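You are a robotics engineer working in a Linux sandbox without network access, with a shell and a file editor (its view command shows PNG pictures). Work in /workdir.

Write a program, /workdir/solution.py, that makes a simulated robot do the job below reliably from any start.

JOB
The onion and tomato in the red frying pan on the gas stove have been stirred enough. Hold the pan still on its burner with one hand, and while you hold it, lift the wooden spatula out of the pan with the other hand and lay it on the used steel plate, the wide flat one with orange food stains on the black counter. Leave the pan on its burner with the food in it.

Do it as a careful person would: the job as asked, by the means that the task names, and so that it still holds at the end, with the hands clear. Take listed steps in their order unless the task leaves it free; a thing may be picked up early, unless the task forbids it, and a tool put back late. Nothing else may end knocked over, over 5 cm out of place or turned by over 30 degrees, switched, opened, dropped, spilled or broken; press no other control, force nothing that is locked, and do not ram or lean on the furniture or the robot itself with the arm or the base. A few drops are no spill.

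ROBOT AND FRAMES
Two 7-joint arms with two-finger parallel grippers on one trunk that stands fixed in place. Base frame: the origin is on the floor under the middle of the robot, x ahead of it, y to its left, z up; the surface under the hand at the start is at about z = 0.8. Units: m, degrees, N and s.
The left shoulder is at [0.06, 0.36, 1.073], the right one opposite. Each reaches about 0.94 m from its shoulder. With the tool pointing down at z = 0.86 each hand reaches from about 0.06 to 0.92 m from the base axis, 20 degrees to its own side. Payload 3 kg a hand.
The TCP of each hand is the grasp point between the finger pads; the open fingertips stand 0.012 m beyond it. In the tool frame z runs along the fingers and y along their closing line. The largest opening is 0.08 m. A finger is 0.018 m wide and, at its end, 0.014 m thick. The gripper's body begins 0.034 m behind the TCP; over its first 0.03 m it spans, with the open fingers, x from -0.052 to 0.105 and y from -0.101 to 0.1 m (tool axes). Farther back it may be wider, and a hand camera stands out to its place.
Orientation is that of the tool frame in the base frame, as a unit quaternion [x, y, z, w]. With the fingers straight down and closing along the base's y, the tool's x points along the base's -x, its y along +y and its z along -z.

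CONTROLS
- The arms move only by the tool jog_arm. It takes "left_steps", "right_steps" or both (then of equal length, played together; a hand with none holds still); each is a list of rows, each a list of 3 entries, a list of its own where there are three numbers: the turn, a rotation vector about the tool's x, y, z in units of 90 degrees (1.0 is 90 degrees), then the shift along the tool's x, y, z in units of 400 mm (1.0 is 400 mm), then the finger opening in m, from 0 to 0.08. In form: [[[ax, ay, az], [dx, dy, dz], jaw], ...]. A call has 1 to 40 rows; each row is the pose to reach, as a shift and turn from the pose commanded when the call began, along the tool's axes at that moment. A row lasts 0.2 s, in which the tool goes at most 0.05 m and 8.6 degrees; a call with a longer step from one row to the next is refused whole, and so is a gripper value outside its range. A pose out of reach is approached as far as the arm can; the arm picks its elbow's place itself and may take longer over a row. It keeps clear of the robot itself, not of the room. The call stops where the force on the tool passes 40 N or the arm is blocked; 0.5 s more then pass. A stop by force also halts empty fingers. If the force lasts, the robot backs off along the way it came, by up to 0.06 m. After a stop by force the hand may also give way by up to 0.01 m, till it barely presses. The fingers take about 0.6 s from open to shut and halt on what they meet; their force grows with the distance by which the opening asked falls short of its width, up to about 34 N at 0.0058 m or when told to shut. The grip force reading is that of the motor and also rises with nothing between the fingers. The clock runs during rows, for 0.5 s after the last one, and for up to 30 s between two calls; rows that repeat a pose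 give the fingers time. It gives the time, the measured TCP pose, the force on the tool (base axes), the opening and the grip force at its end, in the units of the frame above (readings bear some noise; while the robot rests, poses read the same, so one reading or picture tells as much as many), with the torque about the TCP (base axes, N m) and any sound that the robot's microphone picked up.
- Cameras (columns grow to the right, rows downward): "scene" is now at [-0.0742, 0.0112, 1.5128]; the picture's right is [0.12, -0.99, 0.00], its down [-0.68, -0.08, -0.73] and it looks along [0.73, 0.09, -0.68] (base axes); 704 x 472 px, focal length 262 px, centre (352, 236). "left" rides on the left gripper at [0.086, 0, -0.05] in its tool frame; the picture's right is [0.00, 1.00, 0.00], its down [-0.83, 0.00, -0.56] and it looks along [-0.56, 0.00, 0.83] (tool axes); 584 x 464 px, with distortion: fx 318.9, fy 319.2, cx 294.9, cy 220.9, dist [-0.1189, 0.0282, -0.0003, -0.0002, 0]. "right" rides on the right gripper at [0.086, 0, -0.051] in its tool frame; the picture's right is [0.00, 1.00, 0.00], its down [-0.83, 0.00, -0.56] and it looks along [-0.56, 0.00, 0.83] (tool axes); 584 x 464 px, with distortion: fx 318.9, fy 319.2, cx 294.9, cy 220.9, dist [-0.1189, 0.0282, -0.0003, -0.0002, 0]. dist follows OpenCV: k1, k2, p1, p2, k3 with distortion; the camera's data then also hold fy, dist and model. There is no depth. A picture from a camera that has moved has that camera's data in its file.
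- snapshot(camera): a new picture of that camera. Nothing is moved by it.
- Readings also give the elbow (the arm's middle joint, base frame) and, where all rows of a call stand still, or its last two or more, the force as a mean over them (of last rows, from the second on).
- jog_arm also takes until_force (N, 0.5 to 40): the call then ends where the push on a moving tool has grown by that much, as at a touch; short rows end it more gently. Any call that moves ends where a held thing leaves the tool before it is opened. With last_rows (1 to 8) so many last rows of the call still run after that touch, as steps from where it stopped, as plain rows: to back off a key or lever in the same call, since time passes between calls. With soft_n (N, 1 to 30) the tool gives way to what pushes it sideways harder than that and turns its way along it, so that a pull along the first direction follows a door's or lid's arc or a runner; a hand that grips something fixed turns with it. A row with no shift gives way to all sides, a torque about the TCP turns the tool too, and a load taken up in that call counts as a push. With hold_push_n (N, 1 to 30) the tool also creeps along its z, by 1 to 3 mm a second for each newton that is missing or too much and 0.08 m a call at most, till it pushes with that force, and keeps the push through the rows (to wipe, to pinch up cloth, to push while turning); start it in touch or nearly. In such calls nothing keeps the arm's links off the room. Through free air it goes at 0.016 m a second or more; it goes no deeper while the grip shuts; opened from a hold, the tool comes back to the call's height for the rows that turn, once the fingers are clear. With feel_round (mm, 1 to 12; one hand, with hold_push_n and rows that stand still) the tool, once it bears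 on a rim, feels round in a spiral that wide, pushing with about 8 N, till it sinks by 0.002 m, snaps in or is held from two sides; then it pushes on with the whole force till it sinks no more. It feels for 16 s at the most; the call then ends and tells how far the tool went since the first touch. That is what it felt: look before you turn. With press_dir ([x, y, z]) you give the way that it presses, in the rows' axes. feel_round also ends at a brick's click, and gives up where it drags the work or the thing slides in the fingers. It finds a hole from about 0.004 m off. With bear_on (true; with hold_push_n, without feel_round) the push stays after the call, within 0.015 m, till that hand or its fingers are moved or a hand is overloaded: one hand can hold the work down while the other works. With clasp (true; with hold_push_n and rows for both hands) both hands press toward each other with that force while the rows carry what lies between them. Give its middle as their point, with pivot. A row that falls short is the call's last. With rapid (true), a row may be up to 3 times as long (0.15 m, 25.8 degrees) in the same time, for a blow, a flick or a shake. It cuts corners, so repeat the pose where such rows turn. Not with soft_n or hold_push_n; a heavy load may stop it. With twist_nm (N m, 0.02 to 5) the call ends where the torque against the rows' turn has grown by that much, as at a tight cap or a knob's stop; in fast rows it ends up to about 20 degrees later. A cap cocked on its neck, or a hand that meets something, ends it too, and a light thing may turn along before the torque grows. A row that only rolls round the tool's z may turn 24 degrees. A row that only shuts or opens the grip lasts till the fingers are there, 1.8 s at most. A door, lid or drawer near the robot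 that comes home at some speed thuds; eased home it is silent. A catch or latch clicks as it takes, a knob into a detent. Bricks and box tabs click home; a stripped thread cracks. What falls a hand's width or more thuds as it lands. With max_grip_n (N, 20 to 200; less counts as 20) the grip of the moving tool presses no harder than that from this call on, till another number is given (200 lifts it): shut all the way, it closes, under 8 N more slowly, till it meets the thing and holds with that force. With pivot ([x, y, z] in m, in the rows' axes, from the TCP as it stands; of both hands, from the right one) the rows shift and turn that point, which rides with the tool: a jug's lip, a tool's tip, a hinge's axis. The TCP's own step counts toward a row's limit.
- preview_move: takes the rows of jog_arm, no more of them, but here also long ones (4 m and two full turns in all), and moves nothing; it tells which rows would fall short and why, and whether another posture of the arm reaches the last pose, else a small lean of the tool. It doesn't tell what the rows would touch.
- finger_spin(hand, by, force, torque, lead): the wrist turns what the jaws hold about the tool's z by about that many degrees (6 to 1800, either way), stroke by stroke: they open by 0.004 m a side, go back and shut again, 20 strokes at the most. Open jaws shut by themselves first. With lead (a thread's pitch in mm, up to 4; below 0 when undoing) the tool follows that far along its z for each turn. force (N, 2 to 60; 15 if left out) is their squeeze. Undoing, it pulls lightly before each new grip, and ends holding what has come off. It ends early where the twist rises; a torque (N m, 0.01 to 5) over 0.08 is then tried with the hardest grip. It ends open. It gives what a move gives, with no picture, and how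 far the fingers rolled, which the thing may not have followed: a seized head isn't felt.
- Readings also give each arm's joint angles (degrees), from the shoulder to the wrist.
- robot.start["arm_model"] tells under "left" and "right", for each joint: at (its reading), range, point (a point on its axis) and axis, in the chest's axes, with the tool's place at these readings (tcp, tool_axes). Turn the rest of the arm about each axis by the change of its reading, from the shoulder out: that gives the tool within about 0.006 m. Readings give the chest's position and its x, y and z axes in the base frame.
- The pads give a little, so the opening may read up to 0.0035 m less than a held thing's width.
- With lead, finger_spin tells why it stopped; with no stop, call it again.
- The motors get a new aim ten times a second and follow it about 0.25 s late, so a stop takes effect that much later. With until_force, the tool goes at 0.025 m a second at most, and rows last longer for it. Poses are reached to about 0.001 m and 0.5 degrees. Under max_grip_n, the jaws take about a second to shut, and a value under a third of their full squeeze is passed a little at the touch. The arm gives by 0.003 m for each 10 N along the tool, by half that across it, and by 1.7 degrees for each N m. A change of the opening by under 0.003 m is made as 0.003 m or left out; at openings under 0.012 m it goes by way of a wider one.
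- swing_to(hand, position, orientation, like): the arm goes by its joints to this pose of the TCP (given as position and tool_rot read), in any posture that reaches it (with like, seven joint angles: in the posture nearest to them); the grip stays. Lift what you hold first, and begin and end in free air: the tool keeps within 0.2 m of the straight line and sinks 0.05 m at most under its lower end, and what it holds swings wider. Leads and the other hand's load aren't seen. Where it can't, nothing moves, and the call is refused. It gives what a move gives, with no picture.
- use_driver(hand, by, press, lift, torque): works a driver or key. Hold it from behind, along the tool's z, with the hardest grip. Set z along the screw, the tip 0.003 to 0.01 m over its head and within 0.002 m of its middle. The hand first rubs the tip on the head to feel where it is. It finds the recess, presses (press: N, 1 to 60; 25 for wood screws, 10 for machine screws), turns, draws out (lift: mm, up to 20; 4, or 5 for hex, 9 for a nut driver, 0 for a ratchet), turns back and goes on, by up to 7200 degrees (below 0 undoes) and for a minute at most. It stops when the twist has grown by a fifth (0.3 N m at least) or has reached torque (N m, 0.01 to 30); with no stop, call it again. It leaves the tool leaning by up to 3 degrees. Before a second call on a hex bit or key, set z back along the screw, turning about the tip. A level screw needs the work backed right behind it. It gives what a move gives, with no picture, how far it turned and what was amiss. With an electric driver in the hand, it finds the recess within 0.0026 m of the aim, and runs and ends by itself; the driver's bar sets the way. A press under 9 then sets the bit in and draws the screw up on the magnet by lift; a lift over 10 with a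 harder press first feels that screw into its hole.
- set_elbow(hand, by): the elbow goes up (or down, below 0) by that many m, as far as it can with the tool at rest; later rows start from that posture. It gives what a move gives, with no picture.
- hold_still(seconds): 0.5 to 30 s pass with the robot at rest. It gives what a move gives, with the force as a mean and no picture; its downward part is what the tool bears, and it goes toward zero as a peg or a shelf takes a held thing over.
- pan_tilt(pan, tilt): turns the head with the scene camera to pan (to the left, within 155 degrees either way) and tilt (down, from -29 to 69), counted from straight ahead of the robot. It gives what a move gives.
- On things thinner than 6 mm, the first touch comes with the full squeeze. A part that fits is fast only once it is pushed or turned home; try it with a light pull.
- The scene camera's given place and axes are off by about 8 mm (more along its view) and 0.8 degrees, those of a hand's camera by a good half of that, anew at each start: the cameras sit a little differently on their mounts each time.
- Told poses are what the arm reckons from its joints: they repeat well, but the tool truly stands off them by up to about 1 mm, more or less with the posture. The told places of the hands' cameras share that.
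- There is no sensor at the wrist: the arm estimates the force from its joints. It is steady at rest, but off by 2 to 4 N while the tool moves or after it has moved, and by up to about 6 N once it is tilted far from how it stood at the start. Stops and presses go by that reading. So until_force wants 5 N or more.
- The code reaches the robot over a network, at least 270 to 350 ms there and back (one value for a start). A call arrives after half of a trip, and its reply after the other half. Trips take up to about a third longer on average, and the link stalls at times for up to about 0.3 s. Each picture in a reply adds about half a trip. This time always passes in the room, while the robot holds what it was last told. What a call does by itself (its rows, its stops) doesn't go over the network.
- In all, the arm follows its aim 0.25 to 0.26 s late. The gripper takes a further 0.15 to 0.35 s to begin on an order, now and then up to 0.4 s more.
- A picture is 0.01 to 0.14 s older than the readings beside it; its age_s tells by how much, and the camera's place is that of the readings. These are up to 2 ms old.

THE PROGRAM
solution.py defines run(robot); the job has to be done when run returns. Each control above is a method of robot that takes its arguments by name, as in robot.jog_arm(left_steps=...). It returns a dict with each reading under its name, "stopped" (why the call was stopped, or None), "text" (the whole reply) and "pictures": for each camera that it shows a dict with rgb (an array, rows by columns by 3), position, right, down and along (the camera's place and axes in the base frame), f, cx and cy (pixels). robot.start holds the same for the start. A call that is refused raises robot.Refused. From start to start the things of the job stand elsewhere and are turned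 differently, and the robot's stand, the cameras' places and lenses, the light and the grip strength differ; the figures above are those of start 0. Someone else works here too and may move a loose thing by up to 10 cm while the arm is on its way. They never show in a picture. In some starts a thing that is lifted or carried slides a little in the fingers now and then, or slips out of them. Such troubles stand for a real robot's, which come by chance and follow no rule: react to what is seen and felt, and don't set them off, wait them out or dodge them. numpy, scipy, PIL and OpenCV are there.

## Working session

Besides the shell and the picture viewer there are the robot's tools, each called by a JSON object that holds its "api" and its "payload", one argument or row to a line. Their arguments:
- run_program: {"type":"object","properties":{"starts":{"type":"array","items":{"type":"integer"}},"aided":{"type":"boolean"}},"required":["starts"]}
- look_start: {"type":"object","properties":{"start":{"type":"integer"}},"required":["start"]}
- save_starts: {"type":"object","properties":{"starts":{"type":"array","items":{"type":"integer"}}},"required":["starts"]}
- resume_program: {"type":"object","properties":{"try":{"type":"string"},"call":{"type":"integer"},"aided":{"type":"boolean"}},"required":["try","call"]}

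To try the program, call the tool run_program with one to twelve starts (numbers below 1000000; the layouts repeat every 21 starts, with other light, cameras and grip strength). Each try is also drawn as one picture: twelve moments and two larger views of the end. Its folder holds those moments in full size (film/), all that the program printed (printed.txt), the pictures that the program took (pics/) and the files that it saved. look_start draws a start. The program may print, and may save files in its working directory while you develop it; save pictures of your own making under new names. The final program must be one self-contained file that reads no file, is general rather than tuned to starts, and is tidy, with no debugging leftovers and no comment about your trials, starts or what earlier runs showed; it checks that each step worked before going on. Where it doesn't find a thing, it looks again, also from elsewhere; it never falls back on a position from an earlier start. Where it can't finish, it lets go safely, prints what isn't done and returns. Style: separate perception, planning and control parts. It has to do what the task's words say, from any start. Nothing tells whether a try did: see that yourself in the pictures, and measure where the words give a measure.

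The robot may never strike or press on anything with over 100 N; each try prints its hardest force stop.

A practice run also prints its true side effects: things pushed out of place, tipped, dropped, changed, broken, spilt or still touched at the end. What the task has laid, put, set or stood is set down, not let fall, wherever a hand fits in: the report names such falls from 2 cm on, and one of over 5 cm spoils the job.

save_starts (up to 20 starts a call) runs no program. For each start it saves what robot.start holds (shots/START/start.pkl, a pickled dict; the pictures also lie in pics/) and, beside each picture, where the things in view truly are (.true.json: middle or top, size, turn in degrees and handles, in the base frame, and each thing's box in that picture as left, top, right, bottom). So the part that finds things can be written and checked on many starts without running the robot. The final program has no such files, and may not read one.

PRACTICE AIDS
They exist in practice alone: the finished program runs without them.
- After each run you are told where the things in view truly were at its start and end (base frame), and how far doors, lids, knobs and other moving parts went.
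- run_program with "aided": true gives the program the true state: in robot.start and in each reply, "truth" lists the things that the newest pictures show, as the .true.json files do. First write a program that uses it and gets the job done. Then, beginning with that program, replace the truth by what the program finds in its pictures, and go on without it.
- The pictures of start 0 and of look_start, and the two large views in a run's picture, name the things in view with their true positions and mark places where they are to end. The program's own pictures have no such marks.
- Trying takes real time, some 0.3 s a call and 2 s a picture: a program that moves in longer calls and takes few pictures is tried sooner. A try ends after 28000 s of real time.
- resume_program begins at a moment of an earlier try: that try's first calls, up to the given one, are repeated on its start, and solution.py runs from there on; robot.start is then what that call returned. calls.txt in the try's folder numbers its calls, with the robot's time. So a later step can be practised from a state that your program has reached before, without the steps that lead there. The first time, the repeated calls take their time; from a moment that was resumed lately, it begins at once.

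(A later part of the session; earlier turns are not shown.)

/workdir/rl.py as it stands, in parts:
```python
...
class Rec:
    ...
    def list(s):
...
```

{"api": "run_program", "payload": {
  "starts": [110,113,114,116,119,121,123,23],
  "aided": true
}}

```text
start 110: the program ran to its end; ended at 102 s after 60 calls; force stops 0; side effects: none; picture: runs/009_start110/film.png
truly, at the start (base frame, m): red frying pan middle [0.749, 0.046, 0.978], turned 155.0 degrees; wooden spatula middle [0.724, -0.011, 0.995], turned 39.0 degrees; used steel plate middle [0.444, 0.118, 0.811], turned 77.0 degrees; steel pot lid middle [0.824, -0.357, 1.074], turned -90.0 degrees; small steel bowl middle [0.721, -0.116, 0.933], turned -90.0 degrees; black cooking pot middle [0.824, -0.357, 1.002], turned -20.0 degrees; right burner knob middle [0.657, -0.344, 0.868], turned to 0.0 degrees (shut 0.0, open 180.0); pan support middle [0.826, -0.34, 0.932], turned -90.0 degrees; left burner knob middle [0.657, 0.0, 0.868], turned to 0.0 degrees (shut 0.0, open 180.0)
truly, at the end (base frame, m): red frying pan middle [0.749, 0.045, 0.978], turned 155.0 degrees; wooden spatula middle [0.423, 0.082, 0.819], turned 60.0 degrees; used steel plate middle [0.444, 0.118, 0.811], turned 77.0 degrees; left burner knob middle [0.657, 0.0, 0.868], turned to 0.0 degrees (shut 0.0, open 180.0); small steel bowl middle [0.721, -0.116, 0.933], turned -90.0 degrees; pan support middle [0.826, 0.004, 0.932], turned -90.0 degrees; right burner knob middle [0.657, -0.344, 0.868], turned to 0.0 degrees (shut 0.0, open 180.0); steel pot lid middle [0.824, -0.357, 1.074], turned -90.0 degrees; black cooking pot middle [0.824, -0.357, 1.002], turned -20.0 degrees; chilli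 middle [0.73, 0.35, 0.816], turned -20.0 degrees
truly, parts that move: right burner knob turns from 0 (shut) to 180 (open) degrees: 0 at the start, 0 to 0 on the way, 0 at the end; left burner knob turns from 0 (shut) to 180 (open) degrees: 0 at the start, 0 to 0 on the way, 0 at the end; right vessel cupboard door turns from 0 (shut) to 108 (open) degrees: 0 at the start, 0 to 0 on the way, 0 at the end
drop at 0.5
Trying again to lay the spatula on the plate: forced drop
The spatula lies on the plate and the pan stands on its burner.

start 113: the program ran to its end; ended at 112 s after 63 calls; force stops 0; side effects: none; picture: runs/009_start113/film.png
truly, at the start (base frame, m): red frying pan middle [0.799, 0.046, 0.978], turned 155.0 degrees; wooden spatula middle [0.774, -0.011, 0.995], turned 39.0 degrees; used steel plate middle [0.529, -0.199, 0.811], turned 117.0 degrees; steel pot lid middle [0.874, -0.357, 1.074], turned -90.0 degrees; right burner knob middle [0.707, -0.344, 0.868], turned to 0.0 degrees (shut 0.0, open 180.0); black cooking pot middle [0.874, -0.357, 1.002], turned -20.0 degrees; brass burner cap middle [0.876, -0.34, 0.933], turned -90.0 degrees; pan support middle [0.876, -0.34, 0.932], turned -90.0 degrees; small steel bowl middle [0.771, -0.116, 0.933], turned -90.0 degrees; sponge middle [0.61, -0.55, 0.816]; left burner knob middle [0.707, 0.0, 0.868], turned to 0.0 degrees (shut 0.0, open 180.0); green plastic basin middle [0.785, -0.625, 0.856], turned -90.0 degrees
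truly, at the end (base frame, m): red frying pan middle [0.799, 0.047, 0.978], turned 155.0 degrees; wooden spatula middle [0.507, -0.237, 0.82], turned 60.0 degrees; used steel plate middle [0.529, -0.199, 0.811], turned 117.0 degrees; left burner knob middle [0.707, 0.0, 0.868], turned to 0.0 degrees (shut 0.0, open 180.0); small steel bowl middle [0.771, -0.116, 0.933], turned -90.0 degrees; pan support middle [0.876, 0.004, 0.932], turned -90.0 degrees; right burner knob middle [0.707, -0.344, 0.868], turned to 0.0 degrees (shut 0.0, open 180.0); steel pot lid middle [0.874, -0.357, 1.074], turned -90.0 degrees; black cooking pot middle [0.874, -0.357, 1.002], turned -20.0 degrees; chilli middle [0.78, 0.35, 0.816], turned -20.0 degrees
truly, parts that move: right burner knob turns from 0 (shut) to 180 (open) degrees: 0 at the start, 0 to 0 on the way, 0 at the end; left burner knob turns from 0 (shut) to 180 (open) degrees: 0 at the start, 0 to 0 on the way, 0 at the end
drop at 0.6
Trying again to lay the spatula on the plate: forced drop
Trying again to lay the spatula on the plate: the spatula is no longer where it was
  [46] t=85.8 stopped in row 7 (right hand): the force on the tool changed by as much as was asked; the commanded pose now lies on the row's line, as far along as the tool got
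The spatula lies on the plate and the pan stands on its burner.

start 114: the program ran to its end; ended at 105 s after 63 calls; force stops 0; side effects: none; picture: runs/009_start114/film.png
truly, at the start (base frame, m): red frying pan middle [0.749, 0.046, 0.978], turned 155.0 degrees; wooden spatula middle [0.724, -0.011, 0.995], turned 39.0 degrees; used steel plate middle [0.39, 0.08, 0.811], turned -127.0 degrees; small steel bowl middle [0.721, -0.116, 0.933], turned -90.0 degrees; chilli middle [0.73, 0.35, 0.816], turned -20.0 degrees; left burner knob middle [0.657, 0.0, 0.868], turned to 0.0 degrees (shut 0.0, open 180.0); chilli middle [0.745, 0.385, 0.816], turned -14.0 degrees; pan support middle [0.826, 0.004, 0.932], turned -90.0 degrees; yellow chopping board middle [0.8, 0.324, 0.804], turned -102.0 degrees; steel pot lid middle [0.824, -0.357, 1.074], turned -90.0 degrees; right burner knob middle [0.657, -0.344, 0.868], turned to 0.0 degrees (shut 0.0, open 180.0); black cooking pot middle [0.824, -0.357, 1.002], turned -20.0 degrees; garlic bulb middle [0.88, 0.375, 0.83], turned -90.0 degrees
truly, at the end (base frame, m): red frying pan middle [0.748, 0.045, 0.978], turned 155.0 degrees; wooden spatula middle [0.368, 0.047, 0.817], turned 59.0 degrees; used steel plate middle [0.39, 0.08, 0.811], turned -127.0 degrees; left burner knob middle [0.657, 0.0, 0.868], turned to 0.0 degrees (shut 0.0, open 180.0); small steel bowl middle [0.721, -0.116, 0.933], turned -90.0 degrees; pan support middle [0.826, 0.004, 0.932], turned -90.0 degrees; right burner knob middle [0.657, -0.344, 0.868], turned to 0.0 degrees (shut 0.0, open 180.0); steel pot lid middle [0.824, -0.357, 1.074], turned -90.0 degrees; black cooking pot middle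 [0.824, -0.357, 1.002], turned -20.0 degrees; chilli middle [0.73, 0.35, 0.816], turned -20.0 degrees
truly, parts that move: left burner knob turns from 0 (shut) to 180 (open) degrees: 0 at the start, 0 to 0 on the way, 0 at the end; right burner knob turns from 0 (shut) to 180 (open) degrees: 0 at the start, 0 to 0 on the way, 0 at the end; right vessel cupboard door turns from 0 (shut) to 108 (open) degrees: 0 at the start, 0 to 0 on the way, 0 at the end
drop at 0.75
Trying again to lay the spatula on the plate: forced drop
The spatula lies on the plate and the pan stands on its burner.

start 116: the program ran to its end; ended at 124 s after 65 calls; force stops 0; side effects: spatula was dropped, not set down; wooden spatula was let fall 23 cm into its place; picture: runs/009_start116/film.png
truly, at the start (base frame, m): red frying pan middle [0.799, 0.146, 0.978], turned 155.0 degrees; wooden spatula middle [0.774, 0.089, 0.995], turned 39.0 degrees; used steel plate middle [0.526, -0.18, 0.811], turned 161.0 degrees; right burner knob middle [0.707, -0.244, 0.868], turned to 0.0 degrees (shut 0.0, open 180.0); steel pot lid middle [0.874, -0.257, 1.074], turned -90.0 degrees; black cooking pot middle [0.874, -0.257, 1.002], turned -20.0 degrees; small steel bowl middle [0.771, -0.016, 0.933], turned -90.0 degrees; brass burner cap middle [0.876, -0.24, 0.933], turned -90.0 degrees; pan support middle [0.876, -0.24, 0.932], turned -90.0 degrees; sponge middle [0.61, -0.45, 0.816]; left burner knob middle [0.707, 0.1, 0.868], turned to 0.0 degrees (shut 0.0, open 180.0)
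truly, at the end (base frame, m): red frying pan middle [0.799, 0.147, 0.978], turned 155.0 degrees; wooden spatula middle [0.505, -0.066, 0.832], turned 54.0 degrees; used steel plate middle [0.526, -0.18, 0.811], turned 161.0 degrees; right burner knob middle [0.707, -0.244, 0.868], turned to 0.0 degrees (shut 0.0, open 180.0); left burner knob middle [0.707, 0.1, 0.868], turned to 0.0 degrees (shut 0.0, open 180.0); small steel bowl middle [0.771, -0.016, 0.933], turned -90.0 degrees; sponge middle [0.61, -0.45, 0.816]; pan support middle [0.876, 0.104, 0.932], turned -90.0 degrees; serving spoon middle [0.43, -0.5, 0.811], turned -90.0 degrees; chilli middle [0.78, 0.45, 0.816], turned -20.0 degrees; pan support middle [0.876, -0.24, 0.932], turned -90.0 degrees
truly, parts that move: right burner knob turns from 0 (shut) to 180 (open) degrees: 0 at the start, 0 to 0 on the way, 0 at the end; left burner knob turns from 0 (shut) to 180 (open) degrees: 0 at the start, 0 to 0 on the way, 0 at the end
drop at 0.6
Trying again to lay the spatula on the plate: forced drop
Trying again to lay the spatula on the plate: there is no free way for the right hand
Trying again to lay the spatula on the plate: the spatula is no longer where it was
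Trying again to lay the spatula on the plate: the spatula is no longer where it was
Trying again to lay the spatula on the plate: there is no free way for the right hand
Trying again to lay the spatula on the plate: the spatula is no longer where it was
Not done: lay the spatula on the plate, take the hands away (the spatula is no longer where it was).

start 119: the program ran to its end; ended at 117 s after 71 calls; force stops 0; side effects: none; picture: runs/009_start119/film.png
truly, at the start (base frame, m): red frying pan middle [0.799, 0.096, 0.978], turned 155.0 degrees; wooden spatula middle [0.774, 0.039, 0.995], turned 39.0 degrees; used steel plate middle [0.441, -0.088, 0.811], turned -103.0 degrees; steel pot lid middle [0.874, -0.307, 1.074], turned -90.0 degrees; small steel bowl middle [0.771, -0.066, 0.933], turned -90.0 degrees; black cooking pot middle [0.874, -0.307, 1.002], turned -20.0 degrees; right burner knob middle [0.707, -0.294, 0.868], turned to 0.0 degrees (shut 0.0, open 180.0); brass burner cap middle [0.876, -0.29, 0.933], turned -90.0 degrees; pan support middle [0.876, -0.29, 0.932], turned -90.0 degrees; left burner knob middle [0.707, 0.05, 0.868], turned to 0.0 degrees (shut 0.0, open 180.0)
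truly, at the end (base frame, m): red frying pan middle [0.799, 0.098, 0.978], turned 155.0 degrees; wooden spatula middle [0.422, -0.124, 0.819], turned 60.0 degrees; used steel plate middle [0.441, -0.088, 0.811], turned -103.0 degrees; left burner knob middle [0.707, 0.05, 0.868], turned to 0.0 degrees (shut 0.0, open 180.0); small steel bowl middle [0.771, -0.066, 0.933], turned -90.0 degrees; pan support middle [0.876, 0.054, 0.932], turned -90.0 degrees; right burner knob middle [0.707, -0.294, 0.868], turned to 0.0 degrees (shut 0.0, open 180.0); steel pot lid middle [0.874, -0.307, 1.074], turned -90.0 degrees; black cooking pot middle [0.874, -0.307, 1.002], turned -20.0 degrees; chilli middle [0.78, 0.4, 0.816], turned -20.0 degrees
truly, parts that move: right burner knob turns from 0 (shut) to 180 (open) degrees: 0 at the start, 0 to 0 on the way, 0 at the end; left burner knob turns from 0 (shut) to 180 (open) degrees: 0 at the start, 0 to 0 on the way, 0 at the end
drop at 0.2
Trying again to lay the spatula on the plate: forced drop
  [44] t=72.9 stopped in row 8 (right hand): the held thing left the tool; the commanded pose is now the measured one
Trying again to lay the spatula on the plate: stopped in row 8 (right hand): the held thing left the tool; the commanded pose is now the measured one
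The spatula lies on the plate and the pan stands on its burner.

start 121: the program ran to its end; ended at 152 s after 89 calls; force stops 0; side effects: none; picture: runs/009_start121/film.png
truly, at the start (base frame, m): red frying pan middle [0.749, 0.046, 0.978], turned 155.0 degrees; wooden spatula middle [0.724, -0.011, 0.995], turned 39.0 degrees; used steel plate middle [0.36, 0.049, 0.811], turned 180.0 degrees; steel pot lid middle [0.824, -0.357, 1.074], turned -90.0 degrees; black cooking pot middle [0.824, -0.357, 1.002], turned -20.0 degrees; right burner knob middle [0.657, -0.344, 0.868], turned to 0.0 degrees (shut 0.0, open 180.0); small steel bowl middle [0.721, -0.116, 0.933], turned -90.0 degrees; pan support middle [0.826, -0.34, 0.932], turned -90.0 degrees; chilli middle [0.73, 0.35, 0.816], turned -20.0 degrees; chilli middle [0.745, 0.385, 0.816], turned -14.0 degrees; lid middle [0.93, 0.58, 1.067], turned -80.0 degrees; yellow chopping board middle [0.8, 0.324, 0.804], turned -102.0 degrees
truly, at the end (base frame, m): red frying pan middle [0.749, 0.046, 0.978], turned 155.0 degrees; wooden spatula middle [0.34, 0.017, 0.819], turned 60.0 degrees; used steel plate middle [0.36, 0.049, 0.811], turned -180.0 degrees; left burner knob middle [0.657, 0.0, 0.868], turned to 0.0 degrees (shut 0.0, open 180.0); small steel bowl middle [0.721, -0.116, 0.933], turned -90.0 degrees; right burner knob middle [0.657, -0.344, 0.868], turned to 0.0 degrees (shut 0.0, open 180.0); pan support middle [0.826, 0.004, 0.932], turned -90.0 degrees; steel pot lid middle [0.824, -0.357, 1.074], turned -90.0 degrees; black cooking pot middle [0.824, -0.357, 1.002], turned -20.0 degrees; chilli middle [0.73, 0.35, 0.816], turned -20.0 degrees
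truly, parts that move: right burner knob turns from 0 (shut) to 180 (open) degrees: 0 at the start, 0 to 0 on the way, 0 at the end; left burner knob turns from 0 (shut) to 180 (open) degrees: 0 at the start, 0 to 0 on the way, 0 at the end; right vessel cupboard door turns from 0 (shut) to 108 (open) degrees: 0 at the start, 0 to 0 on the way, 0 at the end
drop at 0.62
  [19] t=35.4 stopped in row 17 (right hand): the held thing left the tool; the commanded pose is now the measured one
Trying again to lay the spatula on the plate: stopped in row 17 (right hand): the held thing left the tool; the commanded pose is now the measured one
  [32] t=53.6 stopped in row 4 (right hand): the held thing left the tool; the commanded pose is now the measured one
Trying again to lay the spatula on the plate: stopped in row 4 (right hand): the held thing left the tool; the commanded pose is now the measured one
Trying again to lay the spatula on the plate: forced drop
Trying again to lay the spatula on the plate: the spatula is no longer where it was
  [80] t=137.4 stopped in row 7 (right hand): the force on the tool changed by as much as was asked; the commanded pose now lies on the row's line, as far along as the tool got
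The spatula lies on the plate and the pan stands on its burner.

start 123: the program ran to its end; ended at 111 s after 62 calls; force stops 0; side effects: spatula was dropped, not set down; wooden spatula was let fall 10 cm into its place; picture: runs/009_start123/film.png
truly, at the start (base frame, m): red frying pan middle [0.799, 0.096, 0.978], turned 155.0 degrees; wooden spatula middle [0.774, 0.039, 0.995], turned 39.0 degrees; used steel plate middle [0.543, -0.016, 0.811], turned -41.0 degrees; steel pot lid middle [0.874, -0.307, 1.074], turned -90.0 degrees; black cooking pot middle [0.874, -0.307, 1.002], turned -20.0 degrees; right burner knob middle [0.707, -0.294, 0.868], turned to 0.0 degrees (shut 0.0, open 180.0); left burner knob middle [0.707, 0.05, 0.868], turned to 0.0 degrees (shut 0.0, open 180.0); pan support middle [0.876, -0.29, 0.932], turned -90.0 degrees; small steel bowl middle [0.771, -0.066, 0.933], turned -90.0 degrees; pan support middle [0.876, 0.054, 0.932], turned -90.0 degrees; chilli middle [0.78, 0.4, 0.816], turned -20.0 degrees; chilli middle [0.795, 0.435, 0.816], turned -14.0 degrees; yellow chopping board middle [0.85, 0.374, 0.804], turned -102.0 degrees
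truly, at the end (base frame, m): red frying pan middle [0.798, 0.095, 0.978], turned 155.0 degrees; wooden spatula middle [0.524, -0.052, 0.819], turned 60.0 degrees; used steel plate middle [0.543, -0.016, 0.811], turned -41.0 degrees; left burner knob middle [0.707, 0.05, 0.868], turned to 0.0 degrees (shut 0.0, open 180.0); small steel bowl middle [0.771, -0.066, 0.933], turned -90.0 degrees; pan support middle [0.876, 0.054, 0.932], turned -90.0 degrees; right burner knob middle [0.707, -0.294, 0.868], turned to 0.0 degrees (shut 0.0, open 180.0); steel pot lid middle [0.874, -0.307, 1.074], turned -90.0 degrees; black cooking pot middle [0.874, -0.307, 1.002], turned -20.0 degrees; chilli middle [0.78, 0.4, 0.816], turned -20.0 degrees
truly, parts that move: right burner knob turns from 0 (shut) to 180 (open) degrees: 0 at the start, 0 to 0 on the way, 0 at the end; left burner knob turns from 0 (shut) to 180 (open) degrees: 0 at the start, 0 to 0 on the way, 0 at the end; right vessel cupboard door turns from 0 (shut) to 108 (open) degrees: 0 at the start, 0 to 0 on the way, 0 at the end
drop at 1.0
Trying again to lay the spatula on the plate: forced drop
Trying again to lay the spatula on the plate: the spatula is no longer where it was
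The spatula lies on the plate and the pan stands on its burner.

start 23: the program ran to its end; ended at 129 s after 78 calls; force stops 1, the hardest at 82 N; side effects: none; picture: runs/009_start23/film.png
truly, at the start (base frame, m): red frying pan middle [0.749, 0.096, 0.978], turned 155.0 degrees; wooden spatula middle [0.724, 0.039, 0.995], turned 39.0 degrees; used steel plate middle [0.39, -0.233, 0.811], turned 15.0 degrees; right burner knob middle [0.657, -0.294, 0.868], turned to 0.0 degrees (shut 0.0, open 180.0); steel pot lid middle [0.824, -0.307, 1.074], turned -90.0 degrees; small steel bowl middle [0.721, -0.066, 0.933], turned -90.0 degrees; black cooking pot middle [0.824, -0.307, 1.002], turned -20.0 degrees; brass burner cap middle [0.826, -0.29, 0.933], turned -90.0 degrees; pan support middle [0.826, -0.29, 0.932], turned -90.0 degrees; left burner knob middle [0.657, 0.05, 0.868], turned to 0.0 degrees (shut 0.0, open 180.0)
truly, at the end (base frame, m): red frying pan middle [0.747, 0.095, 0.978], turned 155.0 degrees; wooden spatula middle [0.372, -0.264, 0.817], turned 60.0 degrees; used steel plate middle [0.389, -0.235, 0.811], turned 14.0 degrees; left burner knob middle [0.657, 0.05, 0.868], turned to 0.0 degrees (shut 0.0, open 180.0); small steel bowl middle [0.721, -0.066, 0.933], turned -90.0 degrees; pan support middle [0.826, 0.054, 0.932], turned -90.0 degrees; right burner knob middle [0.657, -0.294, 0.868], turned to 0.0 degrees (shut 0.0, open 180.0); steel pot lid middle [0.824, -0.307, 1.074], turned -90.0 degrees; black cooking pot middle [0.824, -0.307, 1.002], turned -20.0 degrees; chilli middle [0.73, 0.4, 0.816], turned -20.0 degrees
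truly, parts that move: right burner knob turns from 0 (shut) to 180 (open) degrees: 0 at the start, 0 to 0 on the way, 0 at the end; left burner knob turns from 0 (shut) to 180 (open) degrees: 0 at the start, 0 to 0 on the way, 0 at the end
drop at 0.45
  [19] t=32.5 stopped in row 6 (right hand): the held thing left the tool; the commanded pose is now the measured one
Trying again to lay the spatula on the plate: stopped in row 6 (right hand): the held thing left the tool; the commanded pose is now the measured one
  [35] t=57.0 stopped in row 8 (right hand): the held thing left the tool; the commanded pose is now the measured one
Trying again to lay the spatula on the plate: forced drop
  [61] t=102.3 stopped in row 7 (right hand): the force on the tool passed its limit at 82 N (the readings are from after the stop); the commanded pose is now the measured one
The spatula lies on the plate and the pan stands on its burner.
```

```bash
cd /workdir && python - <<'E'
from rl import *
for n in ('009_start23','009_start116'):
    r=Rec(n); print(n); r.list()
E
```

```text
009_start23
1 3.8 right 9 [0.4567, -0.2102, 1.1699] 65 0.0799 0.1 [0.5, 0.5, 0.3]  
2 5.6 left 5 [0.6667, 0.1294, 1.2201] 0 0.0799 0.2 [0.2, -0.4, -0.5]  
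3    snap left (array([ 0.628, -0.039,  1.038, 39.   , 19.   ]), array([-0.271, -0.025,  0.047, 21.017]))
4 8.2 left 4 [0.6454, 0.2221, 1.1333] -25 0.0799 0.1 [0.3, -0.2, -0.1]  
5    snap left (array([ 0.628, -0.039,  1.038, 39.   , 19.   ]), array([-0.27 , -0.026,  0.047, 21.037]))
6 11.1 left 3 [0.5953, 0.1685, 1.0835] -25 0.0799 0.0 [0.6, 0.8, 0.8]  
7    snap left (array([ 0.628, -0.039,  1.038, 39.   , 19.   ]), array([-0.27 , -0.026,  0.047, 21.037]))
8 14.2 left 7 [0.5912, 0.1694, 1.0259] -25 0.0799 0.0 [-1.3, -1.1, 1.1]  
9 16.2 left 6 [0.5912, 0.1697, 0.9995] -25 0.0799 0.1 [-1.7, -1.9, 2.5] 7.0 
10 18.4 left 3 [0.5912, 0.1697, 0.9997] -25 0.0297 22.2 [-1.7, -2.1, 2.5]  
11 21.8 right 7 [0.6747, -0.1011, 1.1731] 38 0.0799 0.0 [-0.5, 0.6, 0.5]  
12    snap right (array([ 0.628, -0.039,  1.037, 39.   , 19.   ]), array([-0.047, -0.078,  0.128, 18.926]))
13    preview_move every row is in reach
14 24.3 right 3 [0.6455, -0.0226, 1.0897] 40 0.0799 0.0 [-0.5, 0.8, 0.5]  
15    snap right (array([ 0.628, -0.039,  1.037, 39.   , 19.   ]), array([ 0.006,  0.002,  0.058, 18.935]))
16 26.4 right 3 [0.6468, -0.0204, 1.0551] 39 0.0551 0.0 [0.2, 0.2, 1.0]  
17 28.5 right 6 [0.6474, -0.0212, 1.0253] 39 0.0551 0.1 [-0.1, 1.2, 1.2] 7.0 
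18 30.7 right 3 [0.6473, -0.0209, 1.0254] 39 0.02 21.8 [0.0, 1.2, 1.3]  
19 32.5 right 17 [0.6599, -0.0194, 1.0525] 34 0.0 17.2 [-0.5, -0.3, 0.7]  stopped in row 6 (right hand): the held thing left the tool;
20 34.6 right 3 [0.66, -0.0194, 1.0525] 34 0.0551 0.1 [-0.7, 1.0, -0.9]  
21 36.0 right 3 [0.66, -0.0193, 1.1028] 34 0.0551 0.0 [-0.2, 0.7, 0.9]  
22 37.6 right 3 [0.6581, -0.1011, 1.1701] 45 0.0551 0.1 [-0.7, 0.8, -0.8]  
23    snap right (array([ 0.629, -0.037,  1.032, 40.   , 17.   ]), array([-0.059, -0.068,  0.126, 17.097]))
24 40.2 right 1 [0.6769, -0.1005, 1.1749] 41 0.0799 0.1 [-1.1, -0.6, 0.1]  
25    snap right (array([ 0.629, -0.037,  1.032, 40.   , 17.   ]), array([-0.046, -0.08 ,  0.135, 17.149]))
26    preview_move every row is in reach
27 43.0 right 4 [0.6469, -0.0187, 1.0807] 40 0.0799 0.1 [-0.3, 1.3, 1.5]  
28    snap right (array([ 0.629, -0.037,  1.032, 40.   , 17.   ]), array([ 0.01 ,  0.002,  0.054, 16.599]))
29 45.2 right 3 [0.6481, -0.0184, 1.0523] 40 0.0551 0.2 [0.0, -0.9, 0.9]  
30 47.5 right 7 [0.6479, -0.0179, 1.0209] 40 0.0551 0.0 [-0.5, 0.5, 0.5] 7.0 
31 49.5 right 3 [0.6479, -0.0179, 1.0212] 40 0.02 22.2 [-0.2, 0.3, 0.7]  
32 53.8 right 17 [0.6671, -0.0277, 1.0845] 40 0.0194 22.4 [-0.3, 0.4, -0.4]  
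33    preview_move right hand would fall short: row 3 (row 3: joint 2, 4 at its end (1 is at the shoulder); short by 0.
34    preview_move every row is in reach
35 57.0 right 8 [0.4922, -0.1745, 1.0846] 68 0.0 17.1 [0.7, 0.9, 1.6]  stopped in row 8 (right hand): the held thing left the tool;
36 58.9 right 3 [0.4922, -0.1745, 1.0846] 68 0.04 0.0 [0.6, 1.0, 1.5]  
37 60.8 right 3 [0.4922, -0.1745, 1.0846] 68 0.0 17.7 [0.6, 1.1, 1.5]  
38 62.7 right 3 [0.4922, -0.1745, 1.0846] 68 0.0545 0.1 [0.5, 1.1, 1.5]  
39 64.2 right 3 [0.4916, -0.1744, 1.1344] 68 0.0545 0.1 [0.2, 1.2, 0.2]  
40 66.7 right 8 [0.3477, -0.0911, 1.1707] 10 0.0545 0.1 [0.0, 0.1, 0.4]  
41    snap right (array([ 0.333, -0.302,  0.808, 38.   , -4.508]), array([ 0.17 ,  0.158,  0.351, -4.646]))
42 69.7 right 8 [0.4094, -0.3601, 1.1694] 65 0.0545 0.0 [-0.1, 0.3, 0.2]  
43    snap right (array([ 0.333, -0.302,  0.808, 38.   , -4.508]), array([  0.053,  -0.092,   0.359, -15.408]))
44 72.0 right 5 [0.4687, -0.1903, 1.1701] 65 0.0545 0.0 [-0.1, 1.0, 0.0]  
45    snap right (array([ 0.333, -0.302,  0.808, 38.   , -4.508]), array([ 0.204,  0.005,  0.347, -5.216]))
46 74.6 right 6 [0.6578, -0.1017, 1.1711] 45 0.0545 0.1 [-0.9, 0.7, 1.0]  
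47    snap right (array([ 0.333, -0.302,  0.808, 38.   , -4.508]), array([ 0.407, -0.042,  0.332, -4.561]))
48 76.2 right 1 [0.6587, -0.101, 1.1695] 45 0.0545 0.0 [0.0, 1.2, 0.0]  
49    snap right (array([ 0.333, -0.302,  0.808, 38.   , -4.508]), array([ 0.408, -0.042,  0.331, -4.068]))
50 79.5 right 6 [0.467, -0.1903, 1.1708] 65 0.0545 0.1 [0.9, 0.8, 0.7]  
51    snap right (array([ 0.333, -0.302,  0.808, 38.   , -4.508]), array([ 0.203,  0.006,  0.348, -5.195]))
52 85.6 right 21 [0.4376, -0.1204, 0.9895] -143 0.0794 0.1 [-0.2, 1.0, 0.3]  
53    snap right (array([ 0.333, -0.302,  0.808, 38.   , -4.508]), array([   0.208,    0.079,    0.166, -175.307]))
54    preview_move every row is in reach
55 88.4 right 4 [0.4508, -0.2077, 0.8812] -142 0.0794 0.1 [-0.2, 1.0, 1.2]  
56    snap right (array([ 0.333, -0.302,  0.808, 38.   , -4.508]), array([   0.156,    0.002,    0.061, -175.603]))
57    preview_move every row is in reach
58 97.8 right 24 [0.3527, -0.2853, 0.8723] 38 0.0794 0.0 [-0.6, 0.0, 0.6]  
59    snap right (array([ 0.333, -0.302,  0.808, 38.   , -4.508]), array([ 0.031,  0.001,  0.062, -4.437]))
60 99.9 right 3 [0.3501, -0.2872, 0.8431] 39 0.0545 0.1 [-1.0, -0.3, 0.0]  
61 102.3 right 7 [0.3509, -0.2881, 0.8164] 39 0.0545 0.1 [0.4, 1.3, 1.5] 7.0 stopped in row 7 (right hand): the force on the tool passed 
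62 103.3 right 1 [0.3507, -0.2882, 0.8173] 39 0.0545 0.1 [0.9, 0.0, 0.3]  
63 105.4 right 3 [0.3506, -0.2883, 0.8174] 39 0.0194 22.0 [1.0, 0.0, 0.2]  
64 108.4 right 11 [0.35, -0.2879, 0.9372] 39 0.0194 22.3 [0.0, 0.6, 1.0]  
65    preview_move every row is in reach
66 110.5 right 4 [0.327, -0.3492, 0.934] 60 0.0194 22.0 [0.2, 0.4, 0.2]  
67    snap right (array([ 0.315, -0.372,  0.928, 60.   ,  5.46 ]), array([ 0.025,  0.001,  0.008, -2.864]))
68 113.0 right 4 [0.3192, -0.3545, 0.8681] 60 0.0194 22.1 [0.9, 1.1, 0.9]  
69    snap right (array([ 0.306, -0.376,  0.863, 60.   ,  9.808]), array([ 0.024, -0.   ,  0.009,  1.27 ]))
70 115.8 right 7 [0.3192, -0.3553, 0.8364] 60 0.0194 21.7 [0.0, 0.4, 0.4] 7.0 
71 117.7 right 3 [0.3192, -0.3553, 0.8364] 60 0.0556 0.1 [0.1, 0.4, 0.7]  
72 119.1 right 3 [0.3186, -0.3557, 0.8863] 60 0.0556 0.0 [-0.2, 0.3, -0.3]  
73 120.6 right 3 [0.3293, -0.338, 0.9963] 60 0.0556 0.1 [-0.8, 0.2, 0.7]  
74    snap right (array([ 0.307, -0.377,  0.831, 60.   ,  6.278]), array([ 0.026, -0.   ,  0.169,  6.278]))
75 123.5 right 7 [0.4477, -0.2108, 1.1702] 65 0.0556 0.1 [0.8, -0.3, 0.7]  
76 125.5 left 3 [0.5903, 0.1702, 0.9996] -25 0.0799 0.0 [-1.4, 0.0, -0.6]  
77 128.1 left 8 [0.5583, 0.1852, 1.1501] -25 0.0799 0.1 [0.3, 1.5, -0.9]  
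78    snap left (array([ 0.307, -0.377,  0.831, 60.   ,  6.278]), array([ 0.176, -0.039,  0.36 ,  6.511]))
009_start116
1 3.9 right 9 [0.4941, -0.1493, 1.1692] 65 0.0801 0.1 [1.0, -2.1, 0.8]  
2 6.5 left 4 [0.7035, 0.1912, 1.2287] 0 0.0801 0.1 [0.6, -1.0, 0.1]  
3    snap left (array([ 0.678,  0.011,  1.038, 39.   , 19.   ]), array([-0.273, -0.01 ,  0.046, 20.685]))
4 9.3 left 4 [0.692, 0.2742, 1.1347] -24 0.0801 0.0 [0.1, 0.0, -0.5]  
5    snap left (array([ 0.678,  0.011,  1.038, 39.   , 19.   ]), array([-0.274, -0.01 ,  0.046, 20.685]))
6 13.3 left 3 [0.6457, 0.2162, 1.0821] -25 0.0801 0.0 [0.2, 0.6, -0.5]  
7    snap left (array([ 0.678,  0.011,  1.038, 39.   , 19.   ]), array([-0.274, -0.01 ,  0.046, 20.685]))
8 16.8 left 8 [0.6418, 0.2206, 1.0249] -25 0.0801 0.0 [0.2, 0.7, -0.1]  
9 18.7 left 5 [0.6416, 0.2197, 0.9997] -25 0.0801 0.1 [0.0, 1.8, 0.4] 7.0 
10 20.9 left 3 [0.6416, 0.2196, 1.0001] -24 0.0297 38.4 [0.5, 1.4, 0.0]  
11 24.7 right 7 [0.7264, -0.0502, 1.1755] 38 0.0801 0.2 [-0.2, 0.2, 1.0]  
12    snap right (array([ 0.678,  0.011,  1.037, 39.   , 19.   ]), array([-0.046, -0.078,  0.131, 19.044]))
13    preview_move every row is in reach
14 27.3 right 3 [0.6978, 0.0232, 1.0931] 40 0.0801 0.2 [0.6, -1.0, 1.0]  
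15    snap right (array([ 0.678,  0.011,  1.037, 39.   , 19.   ]), array([ 0.004, -0.003,  0.061, 19.034]))
16 29.8 right 4 [0.6979, 0.0271, 1.0562] 39 0.0549 0.1 [-0.1, -0.6, 1.7]  
17 32.1 right 7 [0.6983, 0.0268, 1.0261] 39 0.0549 0.0 [0.5, -0.8, 1.8] 7.0 
18 34.4 right 3 [0.6982, 0.0267, 1.0261] 39 0.0196 37.5 [0.7, -0.9, 2.1]  
19 38.8 right 17 [0.7186, 0.0209, 1.0929] 40 0.0196 38.1 [0.9, 0.3, -0.2]  
20    preview_move every row is in reach
21 42.4 right 11 [0.4938, -0.1752, 1.073] 60 0.0196 38.0 [1.2, 1.6, -0.3]  
22 44.5 right 3 [0.4935, -0.1752, 1.0729] 60 0.0395 0.1 [0.6, 1.3, -0.5]  
23 46.4 right 3 [0.4935, -0.1752, 1.0729] 60 0.0 29.2 [0.6, 1.3, -0.6]  
24 48.5 right 3 [0.4935, -0.1752, 1.0729] 60 0.0556 0.1 [0.7, 1.4, -0.5]  
25 50.0 right 3 [0.4935, -0.1754, 1.1236] 60 0.0556 0.1 [2.2, -0.5, 0.1]  
26 52.4 right 7 [0.3991, -0.0386, 1.1692] 10 0.0556 0.1 [0.7, -1.1, -0.9]  
27    snap right (array([ 0.428, -0.172,  0.84 , 54.   ,  3.554]), array([0.07 , 0.102, 0.334, 5.022]))
28 55.5 right 8 [0.4607, -0.3086, 1.1703] 65 0.0556 0.0 [-0.3, 0.2, 0.0]  
29    snap right (array([ 0.428, -0.172,  0.84 , 54.   ,  3.554]), array([-0.112, -0.107,  0.324, -6.466]))
30 58.1 right 5 [0.5198, -0.1379, 1.1691] 65 0.0556 0.0 [0.1, -2.9, 0.7]  
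31    snap right (array([ 0.428, -0.172,  0.84 , 54.   ,  3.554]), array([ 0.061, -0.054,  0.333,  3.27 ]))
32 61.2 right 6 [0.7101, -0.0472, 1.1711] 45 0.0556 0.1 [-0.4, -1.7, 0.4]  
33    snap right (array([ 0.428, -0.172,  0.84 , 54.   ,  3.554]), array([ 0.245, -0.155,  0.347,  3.717]))
34 63.1 right 1 [0.7099, -0.0488, 1.1703] 45 0.0556 0.1 [-1.4, -0.3, 0.6]  
35    snap right (array([ 0.428, -0.172,  0.84 , 54.   ,  3.554]), array([ 0.244, -0.156,  0.346,  3.717]))
36 67.0 right 6 [0.5198, -0.1375, 1.1685] 65 0.0556 0.1 [0.5, -0.9, -0.1]  
37    snap right (array([ 0.428, -0.172,  0.84 , 54.   ,  3.554]), array([ 0.061, -0.054,  0.333,  3.422]))
38 70.0 right 5 [0.4599, -0.3082, 1.1695] 65 0.0794 0.0 [-0.2, 0.9, 1.1]  
39    snap right (array([ 0.428, -0.172,  0.84 , 54.   ,  3.554]), array([-0.112, -0.106,  0.323, -6.029]))
40 73.5 right 7 [0.4909, -0.193, 0.9393] 54 0.0794 0.0 [0.2, -1.7, 0.8]  
41    snap right (array([ 0.428, -0.172,  0.84 , 54.   ,  3.554]), array([ 0.014, -0.063,  0.1  ,  3.502]))
42 78.8 right 8 [0.401, -0.0377, 1.1697] 10 0.0794 0.0 [-0.7, -2.2, 0.8]  
43    snap right (array([ 0.428, -0.172,  0.84 , 54.   ,  3.554]), array([0.072, 0.101, 0.335, 4.807]))
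44 83.2 right 8 [0.5091, -0.2238, 0.9392] 58 0.0794 0.1 [-0.4, -1.9, 0.0]  
45    snap right (array([ 0.428, -0.172,  0.84 , 54.   ,  3.554]), array([-0.001, -0.096,  0.099,  3.305]))
46    preview_move every row is in reach
47 87.7 right 3 [0.4447, -0.144, 0.8976] 54 0.0794 0.0 [-0.7, -0.9, -0.3]  
48    snap right (array([ 0.428, -0.172,  0.84 , 54.   ,  3.554]), array([0.029, 0.003, 0.059, 3.758]))
49 95.5 right 15 [0.7101, -0.0499, 1.1699] 45 0.0794 0.1 [0.4, -0.4, 0.4]  
50    snap right (array([ 0.428, -0.172,  0.84 , 54.   ,  3.554]), array([ 0.243, -0.156,  0.346,  3.463]))
51 99.4 right 6 [0.5211, -0.138, 1.1685] 65 0.0794 0.1 [-1.0, 0.8, 0.2]  
52    snap right (array([ 0.428, -0.172,  0.84 , 54.   ,  3.554]), array([ 0.061, -0.055,  0.333,  3.727]))
53 102.5 right 5 [0.46, -0.3083, 1.1706] 65 0.0794 0.1 [0.0, 0.6, 0.9]  
54    snap right (array([ 0.428, -0.172,  0.84 , 54.   ,  3.554]), array([-0.112, -0.106,  0.324, -6.012]))
55 106.6 right 7 [0.4912, -0.193, 0.9393] 54 0.0794 0.1 [0.6, -0.4, 0.5]  
56    snap right (array([ 0.428, -0.172,  0.84 , 54.   ,  3.554]), array([ 0.014, -0.063,  0.1  ,  3.298]))
57 110.8 right 8 [0.4005, -0.0382, 1.1707] 10 0.0794 0.0 [1.0, -1.9, -0.9]  
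58    snap right (array([ 0.428, -0.172,  0.84 , 54.   ,  3.554]), array([0.071, 0.101, 0.336, 5.035]))
59 114.2 right 8 [0.5087, -0.224, 0.9374] 57 0.0794 0.1 [-2.2, -0.5, -0.3]  
60    snap right (array([ 0.428, -0.172,  0.84 , 54.   ,  3.554]), array([-0.001, -0.096,  0.097,  3.391]))
61    preview_move every row is in reach
62 116.9 right 3 [0.4449, -0.1446, 0.8966] 54 0.0794 0.1 [0.9, -0.6, 1.3]  
63    snap right (array([ 0.428, -0.172,  0.84 , 54.   ,  3.554]), array([0.028, 0.002, 0.058, 3.601]))
64 121.3 left 3 [0.6414, 0.2196, 1.0004] -24 0.0801 0.0 [-0.1, -0.4, -1.0]  
65 123.9 left 8 [0.6095, 0.2341, 1.1504] -24 0.0801 0.1 [0.3, -0.1, -1.8]  
```

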